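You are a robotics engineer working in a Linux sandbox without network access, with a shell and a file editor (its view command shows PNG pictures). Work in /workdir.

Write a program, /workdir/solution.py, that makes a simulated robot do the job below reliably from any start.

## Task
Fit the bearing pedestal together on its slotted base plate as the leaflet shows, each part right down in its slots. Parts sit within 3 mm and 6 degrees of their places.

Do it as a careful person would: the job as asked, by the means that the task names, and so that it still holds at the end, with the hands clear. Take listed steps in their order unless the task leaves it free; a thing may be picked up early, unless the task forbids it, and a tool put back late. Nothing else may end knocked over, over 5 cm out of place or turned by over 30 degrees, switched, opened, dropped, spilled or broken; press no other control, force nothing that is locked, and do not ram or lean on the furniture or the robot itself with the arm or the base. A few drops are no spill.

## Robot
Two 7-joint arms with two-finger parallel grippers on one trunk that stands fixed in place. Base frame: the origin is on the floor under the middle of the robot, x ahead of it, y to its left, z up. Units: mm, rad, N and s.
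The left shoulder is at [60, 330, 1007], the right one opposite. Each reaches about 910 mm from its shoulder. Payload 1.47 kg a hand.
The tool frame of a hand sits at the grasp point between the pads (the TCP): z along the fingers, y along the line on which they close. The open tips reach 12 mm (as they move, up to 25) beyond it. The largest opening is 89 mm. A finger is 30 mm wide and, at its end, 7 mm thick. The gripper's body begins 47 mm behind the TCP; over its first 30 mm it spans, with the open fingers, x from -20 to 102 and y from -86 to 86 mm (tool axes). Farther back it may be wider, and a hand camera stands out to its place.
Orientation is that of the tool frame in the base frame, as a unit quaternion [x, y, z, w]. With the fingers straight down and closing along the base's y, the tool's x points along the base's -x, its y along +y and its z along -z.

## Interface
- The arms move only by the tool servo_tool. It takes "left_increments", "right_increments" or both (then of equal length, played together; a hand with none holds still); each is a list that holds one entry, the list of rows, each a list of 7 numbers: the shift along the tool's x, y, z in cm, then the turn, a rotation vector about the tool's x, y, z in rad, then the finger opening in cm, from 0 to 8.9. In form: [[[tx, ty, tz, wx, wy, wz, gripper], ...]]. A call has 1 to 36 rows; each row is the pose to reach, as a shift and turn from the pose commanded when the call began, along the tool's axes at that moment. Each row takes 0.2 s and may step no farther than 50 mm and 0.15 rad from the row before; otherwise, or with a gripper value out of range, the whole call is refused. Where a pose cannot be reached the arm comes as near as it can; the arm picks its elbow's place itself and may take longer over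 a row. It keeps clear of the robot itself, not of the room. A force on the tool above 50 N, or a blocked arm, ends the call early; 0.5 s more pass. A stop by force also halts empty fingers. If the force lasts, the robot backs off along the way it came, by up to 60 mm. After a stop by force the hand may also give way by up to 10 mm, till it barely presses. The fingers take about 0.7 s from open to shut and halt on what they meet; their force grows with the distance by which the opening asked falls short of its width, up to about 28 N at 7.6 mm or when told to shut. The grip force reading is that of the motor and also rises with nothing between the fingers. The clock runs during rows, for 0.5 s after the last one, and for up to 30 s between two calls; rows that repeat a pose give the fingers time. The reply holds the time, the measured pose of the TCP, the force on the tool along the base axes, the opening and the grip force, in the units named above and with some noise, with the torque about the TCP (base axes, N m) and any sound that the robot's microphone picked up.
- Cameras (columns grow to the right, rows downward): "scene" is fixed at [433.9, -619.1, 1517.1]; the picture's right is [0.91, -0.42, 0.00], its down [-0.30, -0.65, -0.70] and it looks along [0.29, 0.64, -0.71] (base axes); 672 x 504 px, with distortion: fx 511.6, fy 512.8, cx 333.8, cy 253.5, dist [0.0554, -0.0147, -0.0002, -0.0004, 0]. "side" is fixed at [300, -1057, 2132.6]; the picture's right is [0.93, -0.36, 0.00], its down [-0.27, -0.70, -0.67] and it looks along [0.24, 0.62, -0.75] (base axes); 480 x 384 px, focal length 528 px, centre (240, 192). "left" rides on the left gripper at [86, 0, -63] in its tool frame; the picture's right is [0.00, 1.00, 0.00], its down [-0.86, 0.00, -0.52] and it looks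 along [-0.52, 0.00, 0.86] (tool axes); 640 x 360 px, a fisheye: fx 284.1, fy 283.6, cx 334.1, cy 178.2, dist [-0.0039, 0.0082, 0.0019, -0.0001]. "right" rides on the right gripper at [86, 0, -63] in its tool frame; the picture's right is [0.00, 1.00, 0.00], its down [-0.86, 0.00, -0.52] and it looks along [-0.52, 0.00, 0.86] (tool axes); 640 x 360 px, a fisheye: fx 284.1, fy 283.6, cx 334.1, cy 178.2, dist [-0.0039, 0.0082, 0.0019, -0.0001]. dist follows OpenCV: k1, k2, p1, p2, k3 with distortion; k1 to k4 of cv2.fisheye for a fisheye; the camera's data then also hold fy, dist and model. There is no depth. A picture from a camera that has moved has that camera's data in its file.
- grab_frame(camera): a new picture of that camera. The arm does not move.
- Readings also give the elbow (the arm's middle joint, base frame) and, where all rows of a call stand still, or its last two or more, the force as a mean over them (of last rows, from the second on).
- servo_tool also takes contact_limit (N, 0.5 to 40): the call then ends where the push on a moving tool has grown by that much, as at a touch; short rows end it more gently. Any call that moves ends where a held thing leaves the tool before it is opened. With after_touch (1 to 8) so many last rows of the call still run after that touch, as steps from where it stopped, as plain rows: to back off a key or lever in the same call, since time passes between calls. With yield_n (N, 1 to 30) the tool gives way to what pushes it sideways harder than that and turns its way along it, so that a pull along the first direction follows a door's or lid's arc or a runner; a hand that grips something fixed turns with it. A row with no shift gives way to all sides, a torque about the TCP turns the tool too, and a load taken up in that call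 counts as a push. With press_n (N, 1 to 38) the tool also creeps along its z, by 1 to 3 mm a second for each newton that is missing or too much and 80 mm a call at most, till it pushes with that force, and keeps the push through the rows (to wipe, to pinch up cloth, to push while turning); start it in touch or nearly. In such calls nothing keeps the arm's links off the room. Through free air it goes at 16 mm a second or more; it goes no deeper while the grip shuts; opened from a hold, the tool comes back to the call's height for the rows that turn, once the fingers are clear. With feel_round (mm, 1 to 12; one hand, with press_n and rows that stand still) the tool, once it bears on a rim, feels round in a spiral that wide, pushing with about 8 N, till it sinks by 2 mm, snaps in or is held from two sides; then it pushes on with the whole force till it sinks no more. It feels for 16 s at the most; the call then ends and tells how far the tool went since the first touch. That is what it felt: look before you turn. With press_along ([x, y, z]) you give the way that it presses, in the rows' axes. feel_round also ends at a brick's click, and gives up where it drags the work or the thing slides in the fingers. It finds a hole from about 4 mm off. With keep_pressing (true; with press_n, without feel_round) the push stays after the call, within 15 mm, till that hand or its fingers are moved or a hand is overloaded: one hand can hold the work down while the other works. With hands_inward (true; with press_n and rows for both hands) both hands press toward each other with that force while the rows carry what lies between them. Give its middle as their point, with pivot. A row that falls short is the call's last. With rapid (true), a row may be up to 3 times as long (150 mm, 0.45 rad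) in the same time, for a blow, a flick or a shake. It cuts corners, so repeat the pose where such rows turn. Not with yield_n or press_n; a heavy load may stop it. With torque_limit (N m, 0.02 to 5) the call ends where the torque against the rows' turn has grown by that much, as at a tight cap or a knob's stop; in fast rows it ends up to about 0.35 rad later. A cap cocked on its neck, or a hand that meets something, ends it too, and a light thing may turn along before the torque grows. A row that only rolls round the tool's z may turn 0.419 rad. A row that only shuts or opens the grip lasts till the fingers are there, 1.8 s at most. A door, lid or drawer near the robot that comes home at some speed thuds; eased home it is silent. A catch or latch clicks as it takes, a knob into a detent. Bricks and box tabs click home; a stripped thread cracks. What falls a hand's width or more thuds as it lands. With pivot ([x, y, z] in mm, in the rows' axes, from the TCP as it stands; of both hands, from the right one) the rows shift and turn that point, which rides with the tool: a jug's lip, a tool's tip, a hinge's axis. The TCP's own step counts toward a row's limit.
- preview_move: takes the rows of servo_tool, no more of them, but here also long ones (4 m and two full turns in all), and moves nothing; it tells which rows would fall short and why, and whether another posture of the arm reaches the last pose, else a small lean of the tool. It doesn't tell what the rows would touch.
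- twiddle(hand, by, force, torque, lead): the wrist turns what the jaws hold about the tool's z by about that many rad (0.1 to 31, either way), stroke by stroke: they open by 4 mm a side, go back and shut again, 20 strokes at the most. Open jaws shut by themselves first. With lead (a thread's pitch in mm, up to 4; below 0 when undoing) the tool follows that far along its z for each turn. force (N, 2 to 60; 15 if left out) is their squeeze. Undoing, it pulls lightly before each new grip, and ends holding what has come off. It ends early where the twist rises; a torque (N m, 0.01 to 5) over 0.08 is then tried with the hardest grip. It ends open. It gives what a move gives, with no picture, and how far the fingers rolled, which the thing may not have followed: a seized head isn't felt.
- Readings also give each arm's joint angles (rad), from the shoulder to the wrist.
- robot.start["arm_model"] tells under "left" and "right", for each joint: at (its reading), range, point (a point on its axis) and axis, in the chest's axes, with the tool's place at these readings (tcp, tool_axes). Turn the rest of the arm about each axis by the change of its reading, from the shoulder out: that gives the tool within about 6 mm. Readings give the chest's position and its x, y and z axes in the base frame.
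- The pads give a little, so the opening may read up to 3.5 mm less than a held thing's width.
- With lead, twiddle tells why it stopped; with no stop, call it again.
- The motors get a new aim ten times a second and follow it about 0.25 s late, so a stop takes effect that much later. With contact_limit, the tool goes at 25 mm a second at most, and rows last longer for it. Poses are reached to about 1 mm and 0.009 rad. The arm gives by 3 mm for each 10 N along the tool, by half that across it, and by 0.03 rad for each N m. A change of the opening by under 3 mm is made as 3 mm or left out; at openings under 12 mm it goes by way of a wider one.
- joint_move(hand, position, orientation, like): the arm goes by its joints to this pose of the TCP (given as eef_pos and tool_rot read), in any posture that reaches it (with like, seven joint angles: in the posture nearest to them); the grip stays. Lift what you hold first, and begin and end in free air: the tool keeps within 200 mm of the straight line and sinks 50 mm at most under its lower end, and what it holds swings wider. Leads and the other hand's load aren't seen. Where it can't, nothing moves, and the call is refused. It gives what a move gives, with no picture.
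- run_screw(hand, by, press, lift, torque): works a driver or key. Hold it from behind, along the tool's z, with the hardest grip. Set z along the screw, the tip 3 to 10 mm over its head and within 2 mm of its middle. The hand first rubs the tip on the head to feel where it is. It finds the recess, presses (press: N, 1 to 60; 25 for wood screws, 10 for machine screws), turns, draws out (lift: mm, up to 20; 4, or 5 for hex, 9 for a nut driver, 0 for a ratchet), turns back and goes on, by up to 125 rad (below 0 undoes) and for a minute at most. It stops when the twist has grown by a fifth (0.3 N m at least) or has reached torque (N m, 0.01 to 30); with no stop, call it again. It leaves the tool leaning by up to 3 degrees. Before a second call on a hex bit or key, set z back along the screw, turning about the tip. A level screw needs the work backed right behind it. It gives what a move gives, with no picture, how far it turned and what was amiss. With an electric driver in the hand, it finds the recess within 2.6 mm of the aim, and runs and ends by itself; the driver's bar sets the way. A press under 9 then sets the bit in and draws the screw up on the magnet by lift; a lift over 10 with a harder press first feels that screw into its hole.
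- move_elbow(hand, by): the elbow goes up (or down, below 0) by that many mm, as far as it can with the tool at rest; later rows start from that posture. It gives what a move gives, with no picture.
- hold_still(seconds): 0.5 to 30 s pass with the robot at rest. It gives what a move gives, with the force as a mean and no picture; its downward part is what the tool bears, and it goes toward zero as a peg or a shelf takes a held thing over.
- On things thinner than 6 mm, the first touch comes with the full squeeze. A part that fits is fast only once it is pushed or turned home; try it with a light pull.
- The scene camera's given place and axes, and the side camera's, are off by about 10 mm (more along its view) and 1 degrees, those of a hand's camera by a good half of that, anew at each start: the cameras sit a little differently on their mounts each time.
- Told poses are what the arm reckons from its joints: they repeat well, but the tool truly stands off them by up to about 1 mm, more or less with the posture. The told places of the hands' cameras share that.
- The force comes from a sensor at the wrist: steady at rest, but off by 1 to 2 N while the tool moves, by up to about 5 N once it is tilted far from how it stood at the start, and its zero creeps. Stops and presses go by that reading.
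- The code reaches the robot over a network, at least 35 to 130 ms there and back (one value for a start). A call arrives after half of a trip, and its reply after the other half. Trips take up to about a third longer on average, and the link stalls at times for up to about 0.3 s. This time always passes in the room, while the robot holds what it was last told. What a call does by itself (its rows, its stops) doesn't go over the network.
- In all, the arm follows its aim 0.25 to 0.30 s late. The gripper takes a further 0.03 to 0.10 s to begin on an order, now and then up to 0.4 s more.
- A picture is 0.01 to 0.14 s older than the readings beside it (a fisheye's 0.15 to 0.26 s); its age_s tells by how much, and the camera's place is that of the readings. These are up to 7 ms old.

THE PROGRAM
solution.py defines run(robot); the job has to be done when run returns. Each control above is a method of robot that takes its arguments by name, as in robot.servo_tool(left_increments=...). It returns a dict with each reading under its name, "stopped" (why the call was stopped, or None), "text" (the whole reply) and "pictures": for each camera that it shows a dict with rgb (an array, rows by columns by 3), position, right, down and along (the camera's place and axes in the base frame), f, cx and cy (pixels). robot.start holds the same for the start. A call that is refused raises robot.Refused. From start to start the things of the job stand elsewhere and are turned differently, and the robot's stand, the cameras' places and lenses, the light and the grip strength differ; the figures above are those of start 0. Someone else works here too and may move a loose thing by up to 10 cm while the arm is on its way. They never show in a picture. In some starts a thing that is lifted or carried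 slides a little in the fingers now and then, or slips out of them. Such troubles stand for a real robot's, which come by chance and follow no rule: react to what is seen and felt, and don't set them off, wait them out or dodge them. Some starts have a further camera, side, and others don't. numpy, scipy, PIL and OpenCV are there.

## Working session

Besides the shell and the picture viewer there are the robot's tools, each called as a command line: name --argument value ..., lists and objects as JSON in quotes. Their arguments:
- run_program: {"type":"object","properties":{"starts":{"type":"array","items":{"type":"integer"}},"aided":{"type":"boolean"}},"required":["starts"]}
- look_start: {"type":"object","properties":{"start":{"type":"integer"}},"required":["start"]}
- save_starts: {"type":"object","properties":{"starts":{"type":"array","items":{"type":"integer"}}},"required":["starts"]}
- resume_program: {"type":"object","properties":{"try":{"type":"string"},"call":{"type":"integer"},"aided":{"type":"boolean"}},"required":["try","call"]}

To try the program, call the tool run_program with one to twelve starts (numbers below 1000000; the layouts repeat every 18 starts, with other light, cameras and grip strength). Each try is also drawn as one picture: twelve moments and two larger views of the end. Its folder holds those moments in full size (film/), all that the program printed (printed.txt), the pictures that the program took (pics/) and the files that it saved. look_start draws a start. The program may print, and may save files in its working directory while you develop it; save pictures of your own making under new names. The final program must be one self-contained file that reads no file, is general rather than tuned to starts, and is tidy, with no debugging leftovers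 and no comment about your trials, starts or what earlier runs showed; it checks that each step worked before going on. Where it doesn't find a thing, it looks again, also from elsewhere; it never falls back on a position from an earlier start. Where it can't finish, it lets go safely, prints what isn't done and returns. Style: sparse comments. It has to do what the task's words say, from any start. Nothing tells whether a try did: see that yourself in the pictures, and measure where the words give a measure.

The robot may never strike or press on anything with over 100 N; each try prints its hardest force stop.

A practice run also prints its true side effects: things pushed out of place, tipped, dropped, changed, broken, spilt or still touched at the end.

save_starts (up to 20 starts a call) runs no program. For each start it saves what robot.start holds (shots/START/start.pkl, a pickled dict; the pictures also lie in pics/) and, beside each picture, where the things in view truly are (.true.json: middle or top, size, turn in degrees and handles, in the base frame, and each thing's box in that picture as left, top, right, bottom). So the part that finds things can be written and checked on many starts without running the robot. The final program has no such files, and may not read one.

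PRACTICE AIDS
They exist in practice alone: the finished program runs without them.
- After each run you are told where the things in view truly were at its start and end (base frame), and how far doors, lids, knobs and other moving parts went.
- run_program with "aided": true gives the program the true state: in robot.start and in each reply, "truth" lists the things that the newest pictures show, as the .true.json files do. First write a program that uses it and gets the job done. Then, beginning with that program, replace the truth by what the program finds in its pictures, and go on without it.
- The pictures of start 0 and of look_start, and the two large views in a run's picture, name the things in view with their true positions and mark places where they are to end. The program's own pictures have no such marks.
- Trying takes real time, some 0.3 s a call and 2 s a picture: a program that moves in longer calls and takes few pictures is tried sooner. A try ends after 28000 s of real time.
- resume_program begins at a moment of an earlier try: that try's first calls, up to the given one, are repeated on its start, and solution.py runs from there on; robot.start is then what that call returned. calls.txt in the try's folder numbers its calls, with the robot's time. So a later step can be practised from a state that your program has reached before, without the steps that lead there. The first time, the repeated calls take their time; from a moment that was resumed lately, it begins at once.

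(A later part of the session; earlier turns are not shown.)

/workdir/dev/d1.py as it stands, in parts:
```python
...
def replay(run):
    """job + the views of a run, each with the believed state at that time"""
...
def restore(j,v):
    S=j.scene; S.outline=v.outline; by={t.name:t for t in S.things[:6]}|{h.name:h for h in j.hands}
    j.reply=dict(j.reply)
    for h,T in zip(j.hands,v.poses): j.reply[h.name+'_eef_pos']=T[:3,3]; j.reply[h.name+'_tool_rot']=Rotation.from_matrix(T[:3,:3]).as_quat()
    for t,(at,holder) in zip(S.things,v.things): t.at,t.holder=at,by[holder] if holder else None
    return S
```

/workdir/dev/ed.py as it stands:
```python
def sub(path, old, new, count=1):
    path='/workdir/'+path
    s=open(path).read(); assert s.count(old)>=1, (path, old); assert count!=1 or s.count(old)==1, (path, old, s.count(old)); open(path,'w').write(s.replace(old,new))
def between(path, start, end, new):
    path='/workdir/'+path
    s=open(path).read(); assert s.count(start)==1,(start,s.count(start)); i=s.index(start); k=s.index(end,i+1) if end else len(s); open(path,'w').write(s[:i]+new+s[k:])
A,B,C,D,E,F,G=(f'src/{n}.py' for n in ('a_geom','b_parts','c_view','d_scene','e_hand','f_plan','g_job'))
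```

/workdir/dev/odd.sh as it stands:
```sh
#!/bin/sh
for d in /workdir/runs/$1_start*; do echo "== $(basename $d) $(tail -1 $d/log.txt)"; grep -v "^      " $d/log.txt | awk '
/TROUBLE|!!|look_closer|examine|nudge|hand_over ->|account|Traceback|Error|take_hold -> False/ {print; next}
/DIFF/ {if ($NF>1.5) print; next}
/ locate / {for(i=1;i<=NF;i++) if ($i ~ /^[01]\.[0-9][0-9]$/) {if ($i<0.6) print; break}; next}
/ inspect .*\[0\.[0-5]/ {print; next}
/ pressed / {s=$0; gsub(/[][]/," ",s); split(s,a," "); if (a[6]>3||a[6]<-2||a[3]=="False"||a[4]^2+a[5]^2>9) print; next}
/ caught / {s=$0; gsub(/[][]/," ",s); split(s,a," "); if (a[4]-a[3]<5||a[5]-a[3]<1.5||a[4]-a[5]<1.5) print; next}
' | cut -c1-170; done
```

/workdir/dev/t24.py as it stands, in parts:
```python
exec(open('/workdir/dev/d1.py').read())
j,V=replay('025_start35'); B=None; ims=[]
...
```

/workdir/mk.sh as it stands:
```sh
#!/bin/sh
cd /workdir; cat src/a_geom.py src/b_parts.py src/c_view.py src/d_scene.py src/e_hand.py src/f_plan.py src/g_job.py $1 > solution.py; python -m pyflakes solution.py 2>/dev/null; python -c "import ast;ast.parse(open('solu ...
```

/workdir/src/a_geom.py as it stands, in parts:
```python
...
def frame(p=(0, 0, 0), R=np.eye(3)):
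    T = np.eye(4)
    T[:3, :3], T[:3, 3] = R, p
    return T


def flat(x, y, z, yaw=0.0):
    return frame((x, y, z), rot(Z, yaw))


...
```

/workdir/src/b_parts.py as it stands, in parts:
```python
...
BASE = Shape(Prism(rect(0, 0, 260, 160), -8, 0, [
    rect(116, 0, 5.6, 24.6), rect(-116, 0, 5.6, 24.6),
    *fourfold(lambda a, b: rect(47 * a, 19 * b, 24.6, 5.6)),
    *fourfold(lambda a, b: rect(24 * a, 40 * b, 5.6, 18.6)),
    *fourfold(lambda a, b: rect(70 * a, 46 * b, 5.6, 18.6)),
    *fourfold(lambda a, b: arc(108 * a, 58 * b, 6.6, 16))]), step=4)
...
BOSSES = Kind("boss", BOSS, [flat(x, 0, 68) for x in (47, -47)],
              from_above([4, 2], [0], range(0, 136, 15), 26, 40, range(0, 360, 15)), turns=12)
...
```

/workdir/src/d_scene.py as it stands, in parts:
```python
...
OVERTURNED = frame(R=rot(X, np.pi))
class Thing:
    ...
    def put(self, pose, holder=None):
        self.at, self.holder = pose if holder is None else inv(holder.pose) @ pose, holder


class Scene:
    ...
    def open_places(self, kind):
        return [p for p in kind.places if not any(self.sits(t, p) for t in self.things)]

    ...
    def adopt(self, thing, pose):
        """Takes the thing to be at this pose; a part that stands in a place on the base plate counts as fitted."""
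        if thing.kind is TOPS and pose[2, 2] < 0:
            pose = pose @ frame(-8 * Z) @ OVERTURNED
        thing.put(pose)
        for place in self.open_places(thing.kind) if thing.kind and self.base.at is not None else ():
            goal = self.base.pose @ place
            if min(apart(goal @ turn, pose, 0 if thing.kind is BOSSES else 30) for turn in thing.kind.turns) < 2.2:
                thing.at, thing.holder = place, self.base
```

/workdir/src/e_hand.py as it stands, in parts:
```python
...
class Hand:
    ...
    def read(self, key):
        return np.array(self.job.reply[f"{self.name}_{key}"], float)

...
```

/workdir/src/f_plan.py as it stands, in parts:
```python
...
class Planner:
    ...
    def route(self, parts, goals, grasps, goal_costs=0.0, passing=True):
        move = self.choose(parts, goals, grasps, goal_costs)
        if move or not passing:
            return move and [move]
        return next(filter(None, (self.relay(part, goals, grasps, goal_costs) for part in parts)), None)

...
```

run_program --starts '[59,60,61,62,63,64,65,66,67]' --aided true

```text
start 59: the program ran to its end; ended at 873 s after 503 calls; force stops 0; side effects: none; picture: runs/035_start59/film.png
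truly, at the start (base frame, mm): slotted base plate middle [605.0, -59.0, 744.0], turned 174.0 degrees; long web plate middle [747.0, 256.0, 788.0], turned -90.0 degrees; cross rib middle [593.0, -265.0, 784.0], turned 21.0 degrees; lifting lug middle [638.0, 337.0, 780.0], turned 0.0 degrees; round boss middle [806.0, -34.0, 752.0], turned 4.0 degrees; long web plate middle [697.0, 256.0, 788.0], turned -90.0 degrees; cross rib middle [612.0, -314.0, 784.0], turned 21.0 degrees; lifting lug middle [638.0, 287.0, 780.0], turned 0.0 degrees; round boss middle [536.0, 336.0, 752.0], turned -168.0 degrees; gusset middle [674.0, -354.0, 779.0], turned 21.0 degrees; gusset middle [696.0, -409.0, 779.0], turned 21.0 degrees; gusset middle [593.0, -385.0, 779.0], turned -159.0 degrees; gusset middle [615.0, -441.0, 779.0], turned -159.0 degrees; top plate middle [520.0, 41.0, 751.0], turned -125.0 degrees; small parts board middle [626.0, -351.0, 749.0], turned -69.0 degrees; plate rest middle [522.0, 247.0, 748.0], turned -102.0 degrees
truly, at the end (base frame, mm): slotted base plate middle [545.0, -22.0, 744.0], turned 174.0 degrees; long web plate middle [547.0, -3.0, 778.0], turned 174.0 degrees; cross rib middle [615.0, -29.0, 774.0], turned -96.0 degrees; lifting lug middle [430.0, -9.0, 770.0], turned -96.0 degrees; round boss middle [592.0, -26.0, 821.0], turned -93.0 degrees; long web plate middle [543.0, -41.0, 778.0], turned 174.0 degrees; cross rib middle [476.0, -14.0, 774.0], turned 84.0 degrees; lifting lug middle [661.0, -34.0, 770.0], turned 84.0 degrees; round boss middle [499.0, -17.0, 821.0], turned 61.0 degrees; gusset middle [564.0, -67.0, 769.0], turned -96.0 degrees; gusset middle [574.0, 19.0, 769.0], turned 84.0 degrees; gusset middle [526.0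, 24.0, 769.0], turned 83.0 degrees; gusset middle [516.0, -62.0, 769.0], turned -96.0 degrees; top plate middle [545.0, -22.0, 812.0], turned -6.0 degrees; small parts board middle [626.0, -352.0, 749.0], turned -68.0 degrees; plate rest middle [522.0, 247.0, 748.0], turned -102.0 degrees

start 60: the program ran to its end; ended at 1189 s after 659 calls; force stops 0; side effects: none; picture: runs/035_start60/film.png
truly, at the start (base frame, mm): slotted base plate middle [604.0, -31.0, 744.0], turned -14.0 degrees; long web plate middle [726.0, 242.0, 788.0], turned -99.0 degrees; cross rib middle [580.0, -246.0, 784.0], turned 29.0 degrees; lifting lug middle [630.0, 338.0, 780.0], turned -9.0 degrees; round boss middle [766.0, 39.0, 752.0], turned 13.0 degrees; long web plate middle [677.0, 250.0, 788.0], turned -99.0 degrees; cross rib middle [606.0, -291.0, 784.0], turned 29.0 degrees; lifting lug middle [622.0, 289.0, 780.0], turned -9.0 degrees; round boss middle [668.0, -31.0, 760.0], turned 42.0 degrees; gusset middle [673.0, -322.0, 779.0], turned 29.0 degrees; gusset middle [703.0, -375.0, 779.0], turned 29.0 degrees; gusset middle [597.0, -365.0, 779.0], turned -151.0 degrees; gusset middle [627.0, -417.0, 779.0], turned -151.0 degrees; top plate middle [577.0, 96.0, 758.0], turned 55.0 degrees; plate rest middle [490.0, 215.0, 748.0], turned -90.0 degrees; small parts board middle [625.0, -326.0, 749.0], turned -61.0 degrees
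truly, at the end (base frame, mm): slotted base plate middle [551.0, -3.0, 744.0], turned -15.0 degrees; long web plate middle [546.0, -22.0, 778.0], turned -15.0 degrees; cross rib middle [483.0, 14.0, 774.0], turned -105.0 degrees; lifting lug middle [438.0, 26.0, 770.0], turned -105.0 degrees; round boss middle [506.0, 8.0, 821.0], turned -7.0 degrees; long web plate middle [556.0, 15.0, 778.0], turned -15.0 degrees; cross rib middle [619.0, -21.0, 774.0], turned 76.0 degrees; lifting lug middle [663.0, -33.0, 770.0], turned 75.0 degrees; round boss middle [597.0, -15.0, 821.0], turned 28.0 degrees; gusset middle [538.0, 45.0, 769.0], turned 75.0 degrees; gusset middle [563.0, -52.0, 769.0], turned -104.0 degrees; gusset middle [585.0, 33.0, 769.0], turned 75.0 degrees; gusset middle [517.0, -40.0, 769.0], turned -105.0 degrees; top plate middle [551.0, -4.0, 812.0], turned 166.0 degrees; small parts board middle [625.0, -326.0, 749.0], turned -61.0 degrees; plate rest middle [490.0, 215.0, 748.0], turned -90.0 degrees
a web slipped out of the fingers; looking again
a gusset slipped out of the fingers; looking again

start 61: the program ran to its end; ended at 887 s after 498 calls; force stops 0; side effects: none; picture: runs/035_start61/film.png
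truly, at the start (base frame, mm): slotted base plate middle [601.0, 41.0, 744.0], turned -173.0 degrees; long web plate middle [721.0, 361.0, 788.0], turned -107.0 degrees; cross rib middle [656.0, -104.0, 784.0], turned -7.0 degrees; lifting lug middle [640.0, 470.0, 780.0], turned -17.0 degrees; round boss middle [578.0, 206.0, 752.0], turned -18.0 degrees; long web plate middle [673.0, 376.0, 788.0], turned -107.0 degrees; cross rib middle [649.0, -155.0, 784.0], turned -7.0 degrees; lifting lug middle [625.0, 422.0, 780.0], turned -17.0 degrees; round boss middle [657.0, 177.0, 752.0], turned -171.0 degrees; gusset middle [685.0, -220.0, 779.0], turned -7.0 degrees; gusset middle [678.0, -280.0, 779.0], turned -7.0 degrees; gusset middle [599.0, -210.0, 779.0], turned 173.0 degrees; gusset middle [592.0, -269.0, 779.0], turned 173.0 degrees; top plate middle [438.0, 199.0, 744.0], turned -69.0 degrees; plate rest middle [490.0, 365.0, 748.0], turned -90.0 degrees; small parts board middle [645.0, -195.0, 749.0], turned -97.0 degrees
truly, at the end (base frame, mm): slotted base plate middle [583.0, 37.0, 744.0], turned -174.0 degrees; long web plate middle [585.0, 18.0, 778.0], turned -174.0 degrees; cross rib middle [653.0, 45.0, 774.0], turned 96.0 degrees; lifting lug middle [698.0, 50.0, 770.0], turned -84.0 degrees; round boss middle [537.0, 31.0, 821.0], turned -62.0 degrees; long web plate middle [581.0, 56.0, 778.0], turned 6.0 degrees; cross rib middle [513.0, 29.0, 774.0], turned -84.0 degrees; lifting lug middle [467.0, 24.0, 770.0], turned -84.0 degrees; round boss middle [630.0, 42.0, 821.0], turned 45.0 degrees; gusset middle [602.0, 83.0, 769.0], turned 96.0 degrees; gusset middle [554.0, 78.0, 769.0], turned 96.0 degrees; gusset middle [564.0,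 -9.0, 769.0], turned -84.0 degrees; gusset middle [612.0, -3.0, 769.0], turned -83.0 degrees; top plate middle [583.0, 37.0, 812.0], turned -174.0 degrees; plate rest middle [490.0, 365.0, 748.0], turned -90.0 degrees; large parts board middle [665.0, 378.0, 749.0], turned -107.0 degrees

start 62: the program ran to its end; ended at 836 s after 466 calls; force stops 0; side effects: none; picture: runs/035_start62/film.png
truly, at the start (base frame, mm): slotted base plate middle [581.0, 65.0, 744.0], turned 176.0 degrees; long web plate middle [734.0, 367.0, 788.0], turned -87.0 degrees; cross rib middle [668.0, -80.0, 784.0], turned 6.0 degrees; lifting lug middle [621.0, 443.0, 780.0], turned 3.0 degrees; round boss middle [647.0, 193.0, 752.0], turned -31.0 degrees; long web plate middle [684.0, 365.0, 788.0], turned -87.0 degrees; cross rib middle [673.0, -132.0, 784.0], turned 6.0 degrees; lifting lug middle [623.0, 393.0, 780.0], turned 3.0 degrees; round boss middle [497.0, 473.0, 752.0], turned -149.0 degrees; gusset middle [723.0, -187.0, 779.0], turned 6.0 degrees; gusset middle [729.0, -247.0, 779.0], turned 6.0 degrees; gusset middle [636.0, -196.0, 779.0], turned -174.0 degrees; gusset middle [642.0, -255.0, 779.0], turned -174.0 degrees; top plate middle [420.0, 252.0, 760.0], turned -28.0 degrees; plate rest middle [455.0, 307.0, 748.0], turned -100.0 degrees; small parts board middle [677.0, -171.0, 749.0], turned -84.0 degrees
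truly, at the end (base frame, mm): slotted base plate middle [577.0, 64.0, 744.0], turned 176.0 degrees; long web plate middle [578.0, 83.0, 778.0], turned -4.0 degrees; cross rib middle [507.0, 68.0, 774.0], turned -94.0 degrees; lifting lug middle [693.0, 56.0, 770.0], turned -94.0 degrees; round boss middle [530.0, 66.0, 821.0], turned 155.0 degrees; long web plate middle [576.0, 45.0, 778.0], turned 176.0 degrees; cross rib middle [647.0, 59.0, 774.0], turned 86.0 degrees; lifting lug middle [462.0, 71.0, 770.0], turned -94.0 degrees; round boss middle [624.0, 60.0, 821.0], turned 87.0 degrees; gusset middle [599.0, 19.0, 769.0], turned -94.0 degrees; gusset middle [551.0, 22.0, 769.0], turned -94.0 degrees; gusset middle [556.0, 109.0, 769.0], turned 86.0 degrees; gusset middle [604.0, 106.0, 769.0], turned 86.0 degrees; top plate middle [577.0, 63.0, 812.0], turned -4.0 degrees; plate rest middle [455.0, 307.0, 748.0], turned -100.0 degrees; large parts board middle [676.0, 365.0, 749.0], turned -88.0 degrees

start 63: the program ran to its end; ended at 1318 s after 694 calls; force stops 0; side effects: none; picture: runs/035_start63/film.png
truly, at the start (base frame, mm): slotted base plate middle [688.0, 111.0, 744.0], turned -171.0 degrees; long web plate middle [803.0, 435.0, 788.0], turned -90.0 degrees; cross rib middle [703.0, -49.0, 784.0], turned 2.0 degrees; lifting lug middle [693.0, 515.0, 780.0], turned 0.0 degrees; round boss middle [608.0, 206.0, 752.0], turned 6.0 degrees; long web plate middle [753.0, 435.0, 788.0], turned -90.0 degrees; cross rib middle [705.0, -101.0, 784.0], turned 2.0 degrees; lifting lug middle [693.0, 465.0, 780.0], turned 0.0 degrees; round boss middle [870.0, 475.0, 752.0], turned 169.0 degrees; gusset middle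 [751.0, -159.0, 779.0], turned 2.0 degrees; gusset middle [753.0, -219.0, 779.0], turned 2.0 degrees; gusset middle [664.0, -162.0, 779.0], turned -178.0 degrees; gusset middle [666.0, -222.0, 779.0], turned -178.0 degrees; top plate middle [588.0, 344.0, 758.0], turned 80.0 degrees; plate rest middle [565.0, 424.0, 748.0], turned -80.0 degrees
truly, at the end (base frame, mm): slotted base plate middle [569.0, 58.0, 744.0], turned -175.0 degrees; long web plate middle [571.0, 39.0, 778.0], turned 5.0 degrees; cross rib middle [639.0, 64.0, 774.0], turned -85.0 degrees; lifting lug middle [454.0, 48.0, 770.0], turned -85.0 degrees; round boss middle [616.0, 62.0, 821.0], turned -17.0 degrees; long web plate middle [568.0, 77.0, 778.0], turned 5.0 degrees; cross rib middle [500.0, 52.0, 774.0], turned 95.0 degrees; lifting lug middle [685.0, 67.0, 770.0], turned -85.0 degrees; round boss middle [522.0, 54.0, 821.0], turned 41.0 degrees; gusset middle [590.0, 103.0, 769.0], turned 95.0 degrees; gusset middle [597.0, 16.0, 769.0], turned -85.0 degrees; gusset middle [542.0, 99.0, 769.0], turned 95.0 degrees; gusset middle [549.0, 12.0, 769.0], turned -85.0 degrees; top plate middle [569.0, 58.0, 812.0], turned -175.0 degrees; plate rest middle [565.0, 425.0, 748.0], turned -81.0 degrees

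start 64: the program ran to its end; ended at 1395 s after 757 calls; force stops 0; side effects: none; picture: runs/035_start64/film.png
truly, at the start (base frame, mm): slotted base plate middle [732.0, 159.0, 744.0], turned -170.0 degrees; long web plate middle [822.0, 435.0, 788.0], turned -75.0 degrees; cross rib middle [654.0, -45.0, 784.0], turned 20.0 degrees; lifting lug middle [695.0, 484.0, 780.0], turned 15.0 degrees; round boss middle [503.0, 296.0, 752.0], turned -56.0 degrees; long web plate middle [774.0, 422.0, 788.0], turned -75.0 degrees; cross rib middle [671.0, -94.0, 784.0], turned 20.0 degrees; lifting lug middle [708.0, 435.0, 780.0], turned 15.0 degrees; round boss middle [709.0, 167.0, 760.0], turned 34.0 degrees; gusset middle [733.0, -135.0, 779.0], turned 20.0 degrees; gusset middle [753.0, -192.0, 779.0], turned 20.0 degrees; gusset middle [651.0, -165.0, 779.0], turned -160.0 degrees; gusset middle [671.0, -221.0, 779.0], turned -160.0 degrees; top plate middle [588.0, 487.0, 760.0], turned -82.0 degrees; plate rest middle [583.0, 419.0, 748.0], turned -100.0 degrees
truly, at the end (base frame, mm): slotted base plate middle [570.0, 69.0, 744.0], turned -167.0 degrees; long web plate middle [574.0, 51.0, 778.0], turned -167.0 degrees; cross rib middle [502.0, 54.0, 774.0], turned -77.0 degrees; lifting lug middle [457.0, 44.0, 770.0], turned 103.0 degrees; round boss middle [616.0, 79.0, 821.0], turned 50.0 degrees; long web plate middle [566.0, 88.0, 778.0], turned -167.0 degrees; cross rib middle [638.0, 85.0, 774.0], turned -77.0 degrees; lifting lug middle [683.0, 95.0, 770.0], turned -77.0 degrees; round boss middle [524.0, 59.0, 821.0], turned -11.0 degrees; gusset middle [556.0, 22.0, 769.0], turned -77.0 degrees; gusset middle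 [584.0, 117.0, 769.0], turned 103.0 degrees; gusset middle [537.0, 106.0, 769.0], turned 103.0 degrees; gusset middle [603.0, 32.0, 769.0], turned -77.0 degrees; top plate middle [570.0, 69.0, 812.0], turned -167.0 degrees; plate rest middle [564.0, 411.0, 748.0], turned -87.0 degrees
a top plate slipped out of the fingers; looking again
the fingers did not get a boss; looking again

start 65: the program ran to its end; ended at 944 s after 528 calls; force stops 0; side effects: none; picture: runs/035_start65/film.png
truly, at the start (base frame, mm): slotted base plate middle [561.0, 46.0, 744.0], turned -81.0 degrees; long web plate middle [717.0, 341.0, 788.0], turned -101.0 degrees; cross rib middle [510.0, -168.0, 784.0], turned 6.0 degrees; lifting lug middle [624.0, 440.0, 780.0], turned -11.0 degrees; round boss middle [708.0, 146.0, 752.0], turned -43.0 degrees; long web plate middle [668.0, 350.0, 788.0], turned -101.0 degrees; cross rib middle [516.0, -220.0, 784.0], turned 6.0 degrees; lifting lug middle [615.0, 390.0, 780.0], turned -11.0 degrees; round boss middle [714.0, -45.0, 752.0], turned -119.0 degrees; gusset middle [565.0, -275.0, 779.0], turned 6.0 degrees; gusset middle [572.0, -335.0, 779.0], turned 6.0 degrees; gusset middle [479.0, -284.0, 779.0], turned -174.0 degrees; gusset middle [485.0, -344.0, 779.0], turned -174.0 degrees; top plate middle [514.0, 131.0, 752.0], turned -25.0 degrees; small parts board middle [520.0, -260.0, 749.0], turned -84.0 degrees; plate rest middle [490.0, 315.0, 748.0], turned -90.0 degrees
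truly, at the end (base frame, mm): slotted base plate middle [560.0, 46.0, 744.0], turned -84.0 degrees; long web plate middle [579.0, 48.0, 778.0], turned -84.0 degrees; cross rib middle [553.0, 116.0, 774.0], turned 6.0 degrees; lifting lug middle [572.0, -70.0, 770.0], turned -174.0 degrees; round boss middle [565.0, -1.0, 821.0], turned -2.0 degrees; long web plate middle [541.0, 44.0, 778.0], turned 96.0 degrees; cross rib middle [567.0, -24.0, 774.0], turned 6.0 degrees; lifting lug middle [549.0, 161.0, 770.0], turned 5.0 degrees; round boss middle [555.0, 93.0, 821.0], turned -166.0 degrees; gusset middle [606.0, 26.0, 769.0], turned 6.0 degrees; gusset middle [601.0, 74.0, 769.0], turned 6.0 degrees; gusset middle [514.0, 66.0, 769.0], turned -174.0 degrees; gusset middle [519.0, 18.0, 769.0], turned -174.0 degrees; top plate middle [560.0, 46.0, 812.0], turned -84.0 degrees; plate rest middle [490.0, 315.0, 748.0], turned -90.0 degrees; small parts board middle [520.0, -260.0, 749.0], turned -84.0 degrees
the boss is not where it was; looking again

start 66: the program ran to its end; ended at 1099 s after 604 calls; force stops 0; side effects: none; picture: runs/035_start66/film.png
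truly, at the start (base frame, mm): slotted base plate middle [571.0, -11.0, 744.0], turned -17.0 degrees; long web plate middle [718.0, 290.0, 788.0], turned -76.0 degrees; cross rib middle [675.0, -231.0, 784.0], turned 8.0 degrees; lifting lug middle [592.0, 341.0, 780.0], turned 14.0 degrees; round boss middle [604.0, -75.0, 760.0], turned 84.0 degrees; long web plate middle [670.0, 278.0, 788.0], turned -76.0 degrees; cross rib middle [682.0, -282.0, 784.0], turned 8.0 degrees; lifting lug middle [604.0, 293.0, 780.0], turned 14.0 degrees; round boss middle [758.0, 22.0, 752.0], turned 81.0 degrees; gusset middle [733.0, -336.0, 779.0], turned 8.0 degrees; gusset middle [741.0, -395.0, 779.0], turned 8.0 degrees; gusset middle [647.0, -348.0, 779.0], turned -172.0 degrees; gusset middle [655.0, -407.0, 779.0], turned -172.0 degrees; top plate middle [468.0, 212.0, 760.0], turned -84.0 degrees; plate rest middle [484.0, 280.0, 748.0], turned -111.0 degrees; small parts board middle [688.0, -322.0, 749.0], turned -82.0 degrees
truly, at the end (base frame, mm): slotted base plate middle [549.0, 4.0, 744.0], turned -18.0 degrees; long web plate middle [543.0, -15.0, 778.0], turned -18.0 degrees; cross rib middle [615.0, -18.0, 774.0], turned 73.0 degrees; lifting lug middle [659.0, -31.0, 770.0], turned 72.0 degrees; round boss middle [504.0, 18.0, 821.0], turned 155.0 degrees; long web plate middle [555.0, 22.0, 778.0], turned 162.0 degrees; cross rib middle [482.0, 25.0, 774.0], turned 73.0 degrees; lifting lug middle [438.0, 39.0, 770.0], turned 72.0 degrees; round boss middle [593.0, -11.0, 821.0], turned -23.0 degrees; gusset middle [585.0, 38.0, 769.0], turned 72.0 degrees; gusset middle [513.0, -31.0, 769.0], turned -108.0 degrees; gusset middle [539.0, 52.0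, 769.0], turned 73.0 degrees; gusset middle [559.0, -45.0, 769.0], turned -108.0 degrees; top plate middle [548.0, 3.0, 812.0], turned -18.0 degrees; plate rest middle [484.0, 280.0, 748.0], turned -111.0 degrees

start 67: the program ran to its end; ended at 1071 s after 586 calls; force stops 0; side effects: none; picture: runs/035_start67/film.png
truly, at the start (base frame, mm): slotted base plate middle [640.0, 100.0, 744.0], turned 3.0 degrees; long web plate middle [765.0, 345.0, 788.0], turned -90.0 degrees; cross rib middle [613.0, -43.0, 784.0], turned 11.0 degrees; lifting lug middle [654.0, 425.0, 780.0], turned 0.0 degrees; round boss middle [691.0, 201.0, 752.0], turned -96.0 degrees; long web plate middle [715.0, 345.0, 788.0], turned -90.0 degrees; cross rib middle [623.0, -94.0, 784.0], turned 11.0 degrees; lifting lug middle [655.0, 375.0, 780.0], turned 0.0 degrees; round boss middle [739.0, 170.0, 760.0], turned -98.0 degrees; gusset middle [677.0, -145.0, 779.0], turned 11.0 degrees; gusset middle [689.0, -204.0, 779.0], turned 11.0 degrees; gusset middle [592.0, -162.0, 779.0], turned -169.0 degrees; gusset middle [603.0, -220.0, 779.0], turned -169.0 degrees; top plate middle [517.0, 248.0, 755.0], turned -115.0 degrees; plate rest middle [560.0, 291.0, 748.0], turned -91.0 degrees; large parts board middle [707.0, 345.0, 749.0], turned -90.0 degrees
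truly, at the end (base frame, mm): slotted base plate middle [557.0, 80.0, 744.0], turned 3.0 degrees; long web plate middle [556.0, 99.0, 778.0], turned 3.0 degrees; cross rib middle [487.0, 77.0, 774.0], turned -87.0 degrees; lifting lug middle [673.0, 86.0, 770.0], turned -87.0 degrees; round boss middle [509.0, 78.0, 822.0], turned -18.0 degrees; long web plate middle [557.0, 61.0, 778.0], turned -177.0 degrees; cross rib middle [627.0, 84.0, 774.0], turned 93.0 degrees; lifting lug middle [441.0, 74.0, 770.0], turned 93.0 degrees; round boss middle [603.0, 83.0, 822.0], turned 1.0 degrees; gusset middle [531.0, 123.0, 769.0], turned 93.0 degrees; gusset middle [583.0, 38.0, 769.0], turned -87.0 degrees; gusset middle [535.0, 35.0, 769.0], turned -87.0 degrees; gusset middle [579.0, 125.0, 769.0], turned 93.0 degrees; top plate middle [556.0, 80.0, 812.0], turned -177.0 degrees; plate rest middle [561.0, 291.0, 748.0], turned -90.0 degrees
a boss slipped out of the fingers; looking again
```

```bash
cd /workdir; dev/odd.sh 035 | head -80; grep -c "split False" runs/035_*/log.txt
```

```text
== 035_start59 [503] real 1180.85 cpu 64.33 MB 371
== 035_start60 [659] real 1580.67 cpu 117.57 MB 557
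[171]   !! servo_tool stopped in row 4 (left hand): the held thing left the tool; the commanded pose is now the measured one []
[171] TROUBLE a web slipped out of the fingers
[213] look_closer -> web [676.6 249.8 764.2] yaw -97.1 up [ 3.2 -5.1]
[253]   !! servo_tool stopped in row 4 (right hand): the held thing left the tool; the commanded pose is now the measured one []
[253] TROUBLE a gusset slipped out of the fingers
[296] look_closer -> gusset [ 599.8 -363.   758. ] yaw -150.9 up [ 0.2 -0.5]
[499]     pressed True [-0.48 -0.73  5.7 ] [2.6 0.2 1.1]
== 035_start61 [498] real 1200.88 cpu 63.73 MB 378
[348]     pressed True [ 0.67 -0.95 12.58] [ 1.  -2.3 -0.2]
== 035_start62 [466] real 1224.73 cpu 64.97 MB 383
[465]     inspect web [0.56 0.4  0.29]
== 035_start63 [694] real 1732.27 cpu 187.83 MB 655
[89] look_closer -> boss [609.1 201.1 752.1] yaw -177.7 up [56.7  7.9]
[108] look_closer -> boss [870.5 475.6 747.6] yaw -0.0 up [-0.1  0. ]
[206]     locate base plate 0.83 550 [-1.41  2.82  0.08 -0.01  0.07 -1.46] 0.32 554 DIFF 2.3
[444]     pressed True [ 6.71 -1.88 -1.61] [ 0.9  0.4 -2.2]
[451]     locate base plate 0.86 1292 [-1.92 -2.85 -0.15  0.03  0.06 -3.19] 0.31 1214 DIFF 4.0
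[568] nudge -> left False [578.5 204.3 765.4] yaw -85.2 up [0. 0.] 3.00 [37.86  3.21  0.  ]
[574]     nudged False [34.88  2.95  0.  ] [38.42  3.15  0.6 ] [-0.3  0.2 -0.3]
[595] look_closer -> boss [642.9 203.8 752.5] yaw -173.3 up [-54.   19.3]
[595] nudge -> left False [670.6 228.8 765.4] yaw 124.7 up [0. 0.] 3.00 [-31.25 -21.62   0.  ]
[601]     nudged False [-28.78 -19.92   0.  ] [-31.3  -21.99   0.6 ] [ 0.   0.4 -0.4]
[622] look_closer -> boss [623.6 185.4 752.2] yaw -139.4 up [56.9  6.9]
[622] nudge -> left False [607.2 162.  765.4] yaw -25.3 up [0. 0.] 3.00 [16.26 34.35  0.  ]
[628]     nudged False [14.97 31.63  0.  ] [16.4  34.32  0.6 ] [-0.1  0.1 -0.2]
[649] look_closer -> boss [636.9 216.1 752. ] yaw 34.4 up [-55.1 -15.7]
== 035_start64 [757] real 1779.61 cpu 107.25 MB 382
[229]     pressed True [ 2.15 -3.12  5.37] [-1.4  1.6 -0.2]
[236]     locate base plate 0.85 575 [-3.6   3.46 -0.17  0.04  0.06 -2.06] 0.24 580 DIFF 5.8
[272]     locate base plate 0.85 530 [4.12 0.17 0.2  0.05 0.11 0.53] 0.57 531 DIFF 3.0
[301]     locate base plate 0.81 639 [-0.99 -2.23 -0.16  0.06  0.04  3.14] 0.27 643 DIFF 2.4
[555]     pressed True [0.12 0.61 6.6 ] [0.1 0.2 0. ]
[590]   !! servo_tool stopped in row 4 (left hand): the held thing left the tool; the commanded pose is now the measured one []
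[590] TROUBLE a top plate slipped out of the fingers
[635]     locate base plate 0.83 48 [ 0.25 -1.63  0.3   0.01  0.01 -1.6 ] 0.78 79 DIFF 3.7
[656] TROUBLE the fingers did not get a boss
== 035_start65 [528] real 1234.42 cpu 70.32 MB 396
[450]     locate boss 0.00 67 [ 1.51 -0.18 -0.02 -0.    0.02 -0.  ] 0.00 67 
[450]     locate boss 0.00 66 [-0.55 -1.07  0.01  0.   -0.02 -0.  ] 0.00 67 DIFF 3.0
[450] TROUBLE the boss is not where it was
== 035_start66 [604] real 1427.90 cpu 135.94 MB 652
[89] look_closer -> boss [751.6  23.1 751.8] yaw -99.4 up [-42.8 -38.1]
[181]     pressed True [-4.21  0.39 -1.04] [ 0.7  0.4 -1.5]
[188]     locate base plate 0.79 747 [ 3.77 -0.57 -0.34 -0.09  0.01 -0.99] 0.52 730 DIFF 3.3
[477] nudge -> left False [780.1  -3.  769.7] yaw 132.4 up [-28.6   0. ] 3.00 [-86.36  94.48   0.  ]
[485]     nudged False [-84.34  92.26   0.  ] [-86.76  94.22  -0.84] [-1.1  2.8  1.5]
[506] look_closer -> boss [672.7 118.  752.5] yaw -111.7 up [-40. -41.]
[506] nudge -> left False [708.5 132.9 765.4] yaw 118.7 up [0. 0.] 3.00 [-33.32 -18.26   0.  ]
[512]     nudged False [-30.69 -16.82   0.  ] [-32.81 -18.49   0.6 ] [-0.7  1.6  0.4]
[533] look_closer -> boss [643.2 100.7 752.5] yaw 163.2 up [-57.3  -0. ]
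== 035_start67 [586] real 1505.74 cpu 79.83 MB 385
[82]   !! joint_move stopped (left hand): the held thing left the tool; the commanded pose is now the measured one ['heard: thud']
[82] TROUBLE a boss slipped out of the fingers
[308]     pressed True [-0.72  0.24  3.21] [-0.6  0.5 -0.1]
runs/035_start59/log.txt:0
runs/035_start60/log.txt:0
runs/035_start61/log.txt:0
runs/035_start62/log.txt:0
runs/035_start63/log.txt:0
runs/035_start64/log.txt:0
runs/035_start65/log.txt:0
runs/035_start66/log.txt:0
runs/035_start67/log.txt:0
```

```bash
cd /workdir; cat > /tmp/e.py <<'EOF'
exec(open('/workdir/dev/ed.py').read())
sub(D, '''            pose = pose @ frame(-8 * Z) @ OVERTURNED
        thing.put(pose)
''', '''            pose = pose @ frame(-8 * Z) @ OVERTURNED
        if thing.kind is BOSSES and abs(pose[2, 2]) < 0.98:
            pose = pose @ flat(0, 0, 0, np.arctan2(pose[2, 1], pose[2, 0]))
        thing.put(pose)
''')
EOF
python /tmp/e.py; cat > /tmp/a.py <<'EOF'
exec(open('/workdir/dev/d1.py').read())
np.set_printoptions(suppress=True, linewidth=200, precision=2)
for run,ns in (('035_start63',(568,596,623,650)),('035_start66',(477,507,534)),('027_start57',(600,629))):
    j,V=replay(run)
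    for n in ns:
        v=[v for v in V if v.n<=n][-1] if n in (568,477,600) else None
        if v is None:
            v=[v for v in V if v.n>=n and all(a is not None for a,h in v.things)]
            continue
        S=restore(j,v)
        b=[b for b in S.bosses if b.holder is None and b.at is not None and abs(b.at[2,2])<0.5][0]
        goals=[S.base.pose@p@t for p in S.open_places(BOSSES) for t in BOSSES.turns]
        for mode in (0,1):
            if mode: S.adopt(b,b.pose)
            m=j.planner.route([b],goals,BOSSES.grasps,passing=False)
            spots,costs=j.planner.spots(b,[(BASE,S.base.pose)])
            p=j.planner.route([b],spots,BOSSES.all_grasps,costs)
            print(run,n,mode,b.pose[:3,3],b.pose[2,:3],'direct',m and (m[0].hand.name,m[0].cost),'park',p and (len(p),p[0].cost))
EOF
python /tmp/a.py
```

```text
035_start63 568 0 [609.07 201.33 752.12] [ 0.99  0.14 -0.01] direct None park None
035_start63 568 1 [609.07 201.33 752.12] [ 1.   -0.   -0.01] direct ('left', np.float64(4.241380146436142)) park (1, np.float64(8.524617116718822))
035_start66 477 0 [751.6   23.09 751.82] [-0.75 -0.66  0.  ] direct None park None
035_start66 477 1 [751.6   23.09 751.82] [ 1. -0.  0.] direct None park (1, np.float64(12.480480736380436))
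027_start57 600 0 [498.14 -55.55 751.28] [ 0.41 -0.91 -0.01] direct None park None
027_start57 600 1 [498.14 -55.55 751.28] [ 1.    0.   -0.01] direct None park (1, np.float64(10.792952617825744))
```

```bash
cd /workdir; ./mk.sh dev/patch.py
```

```text
2129 solution.py
```

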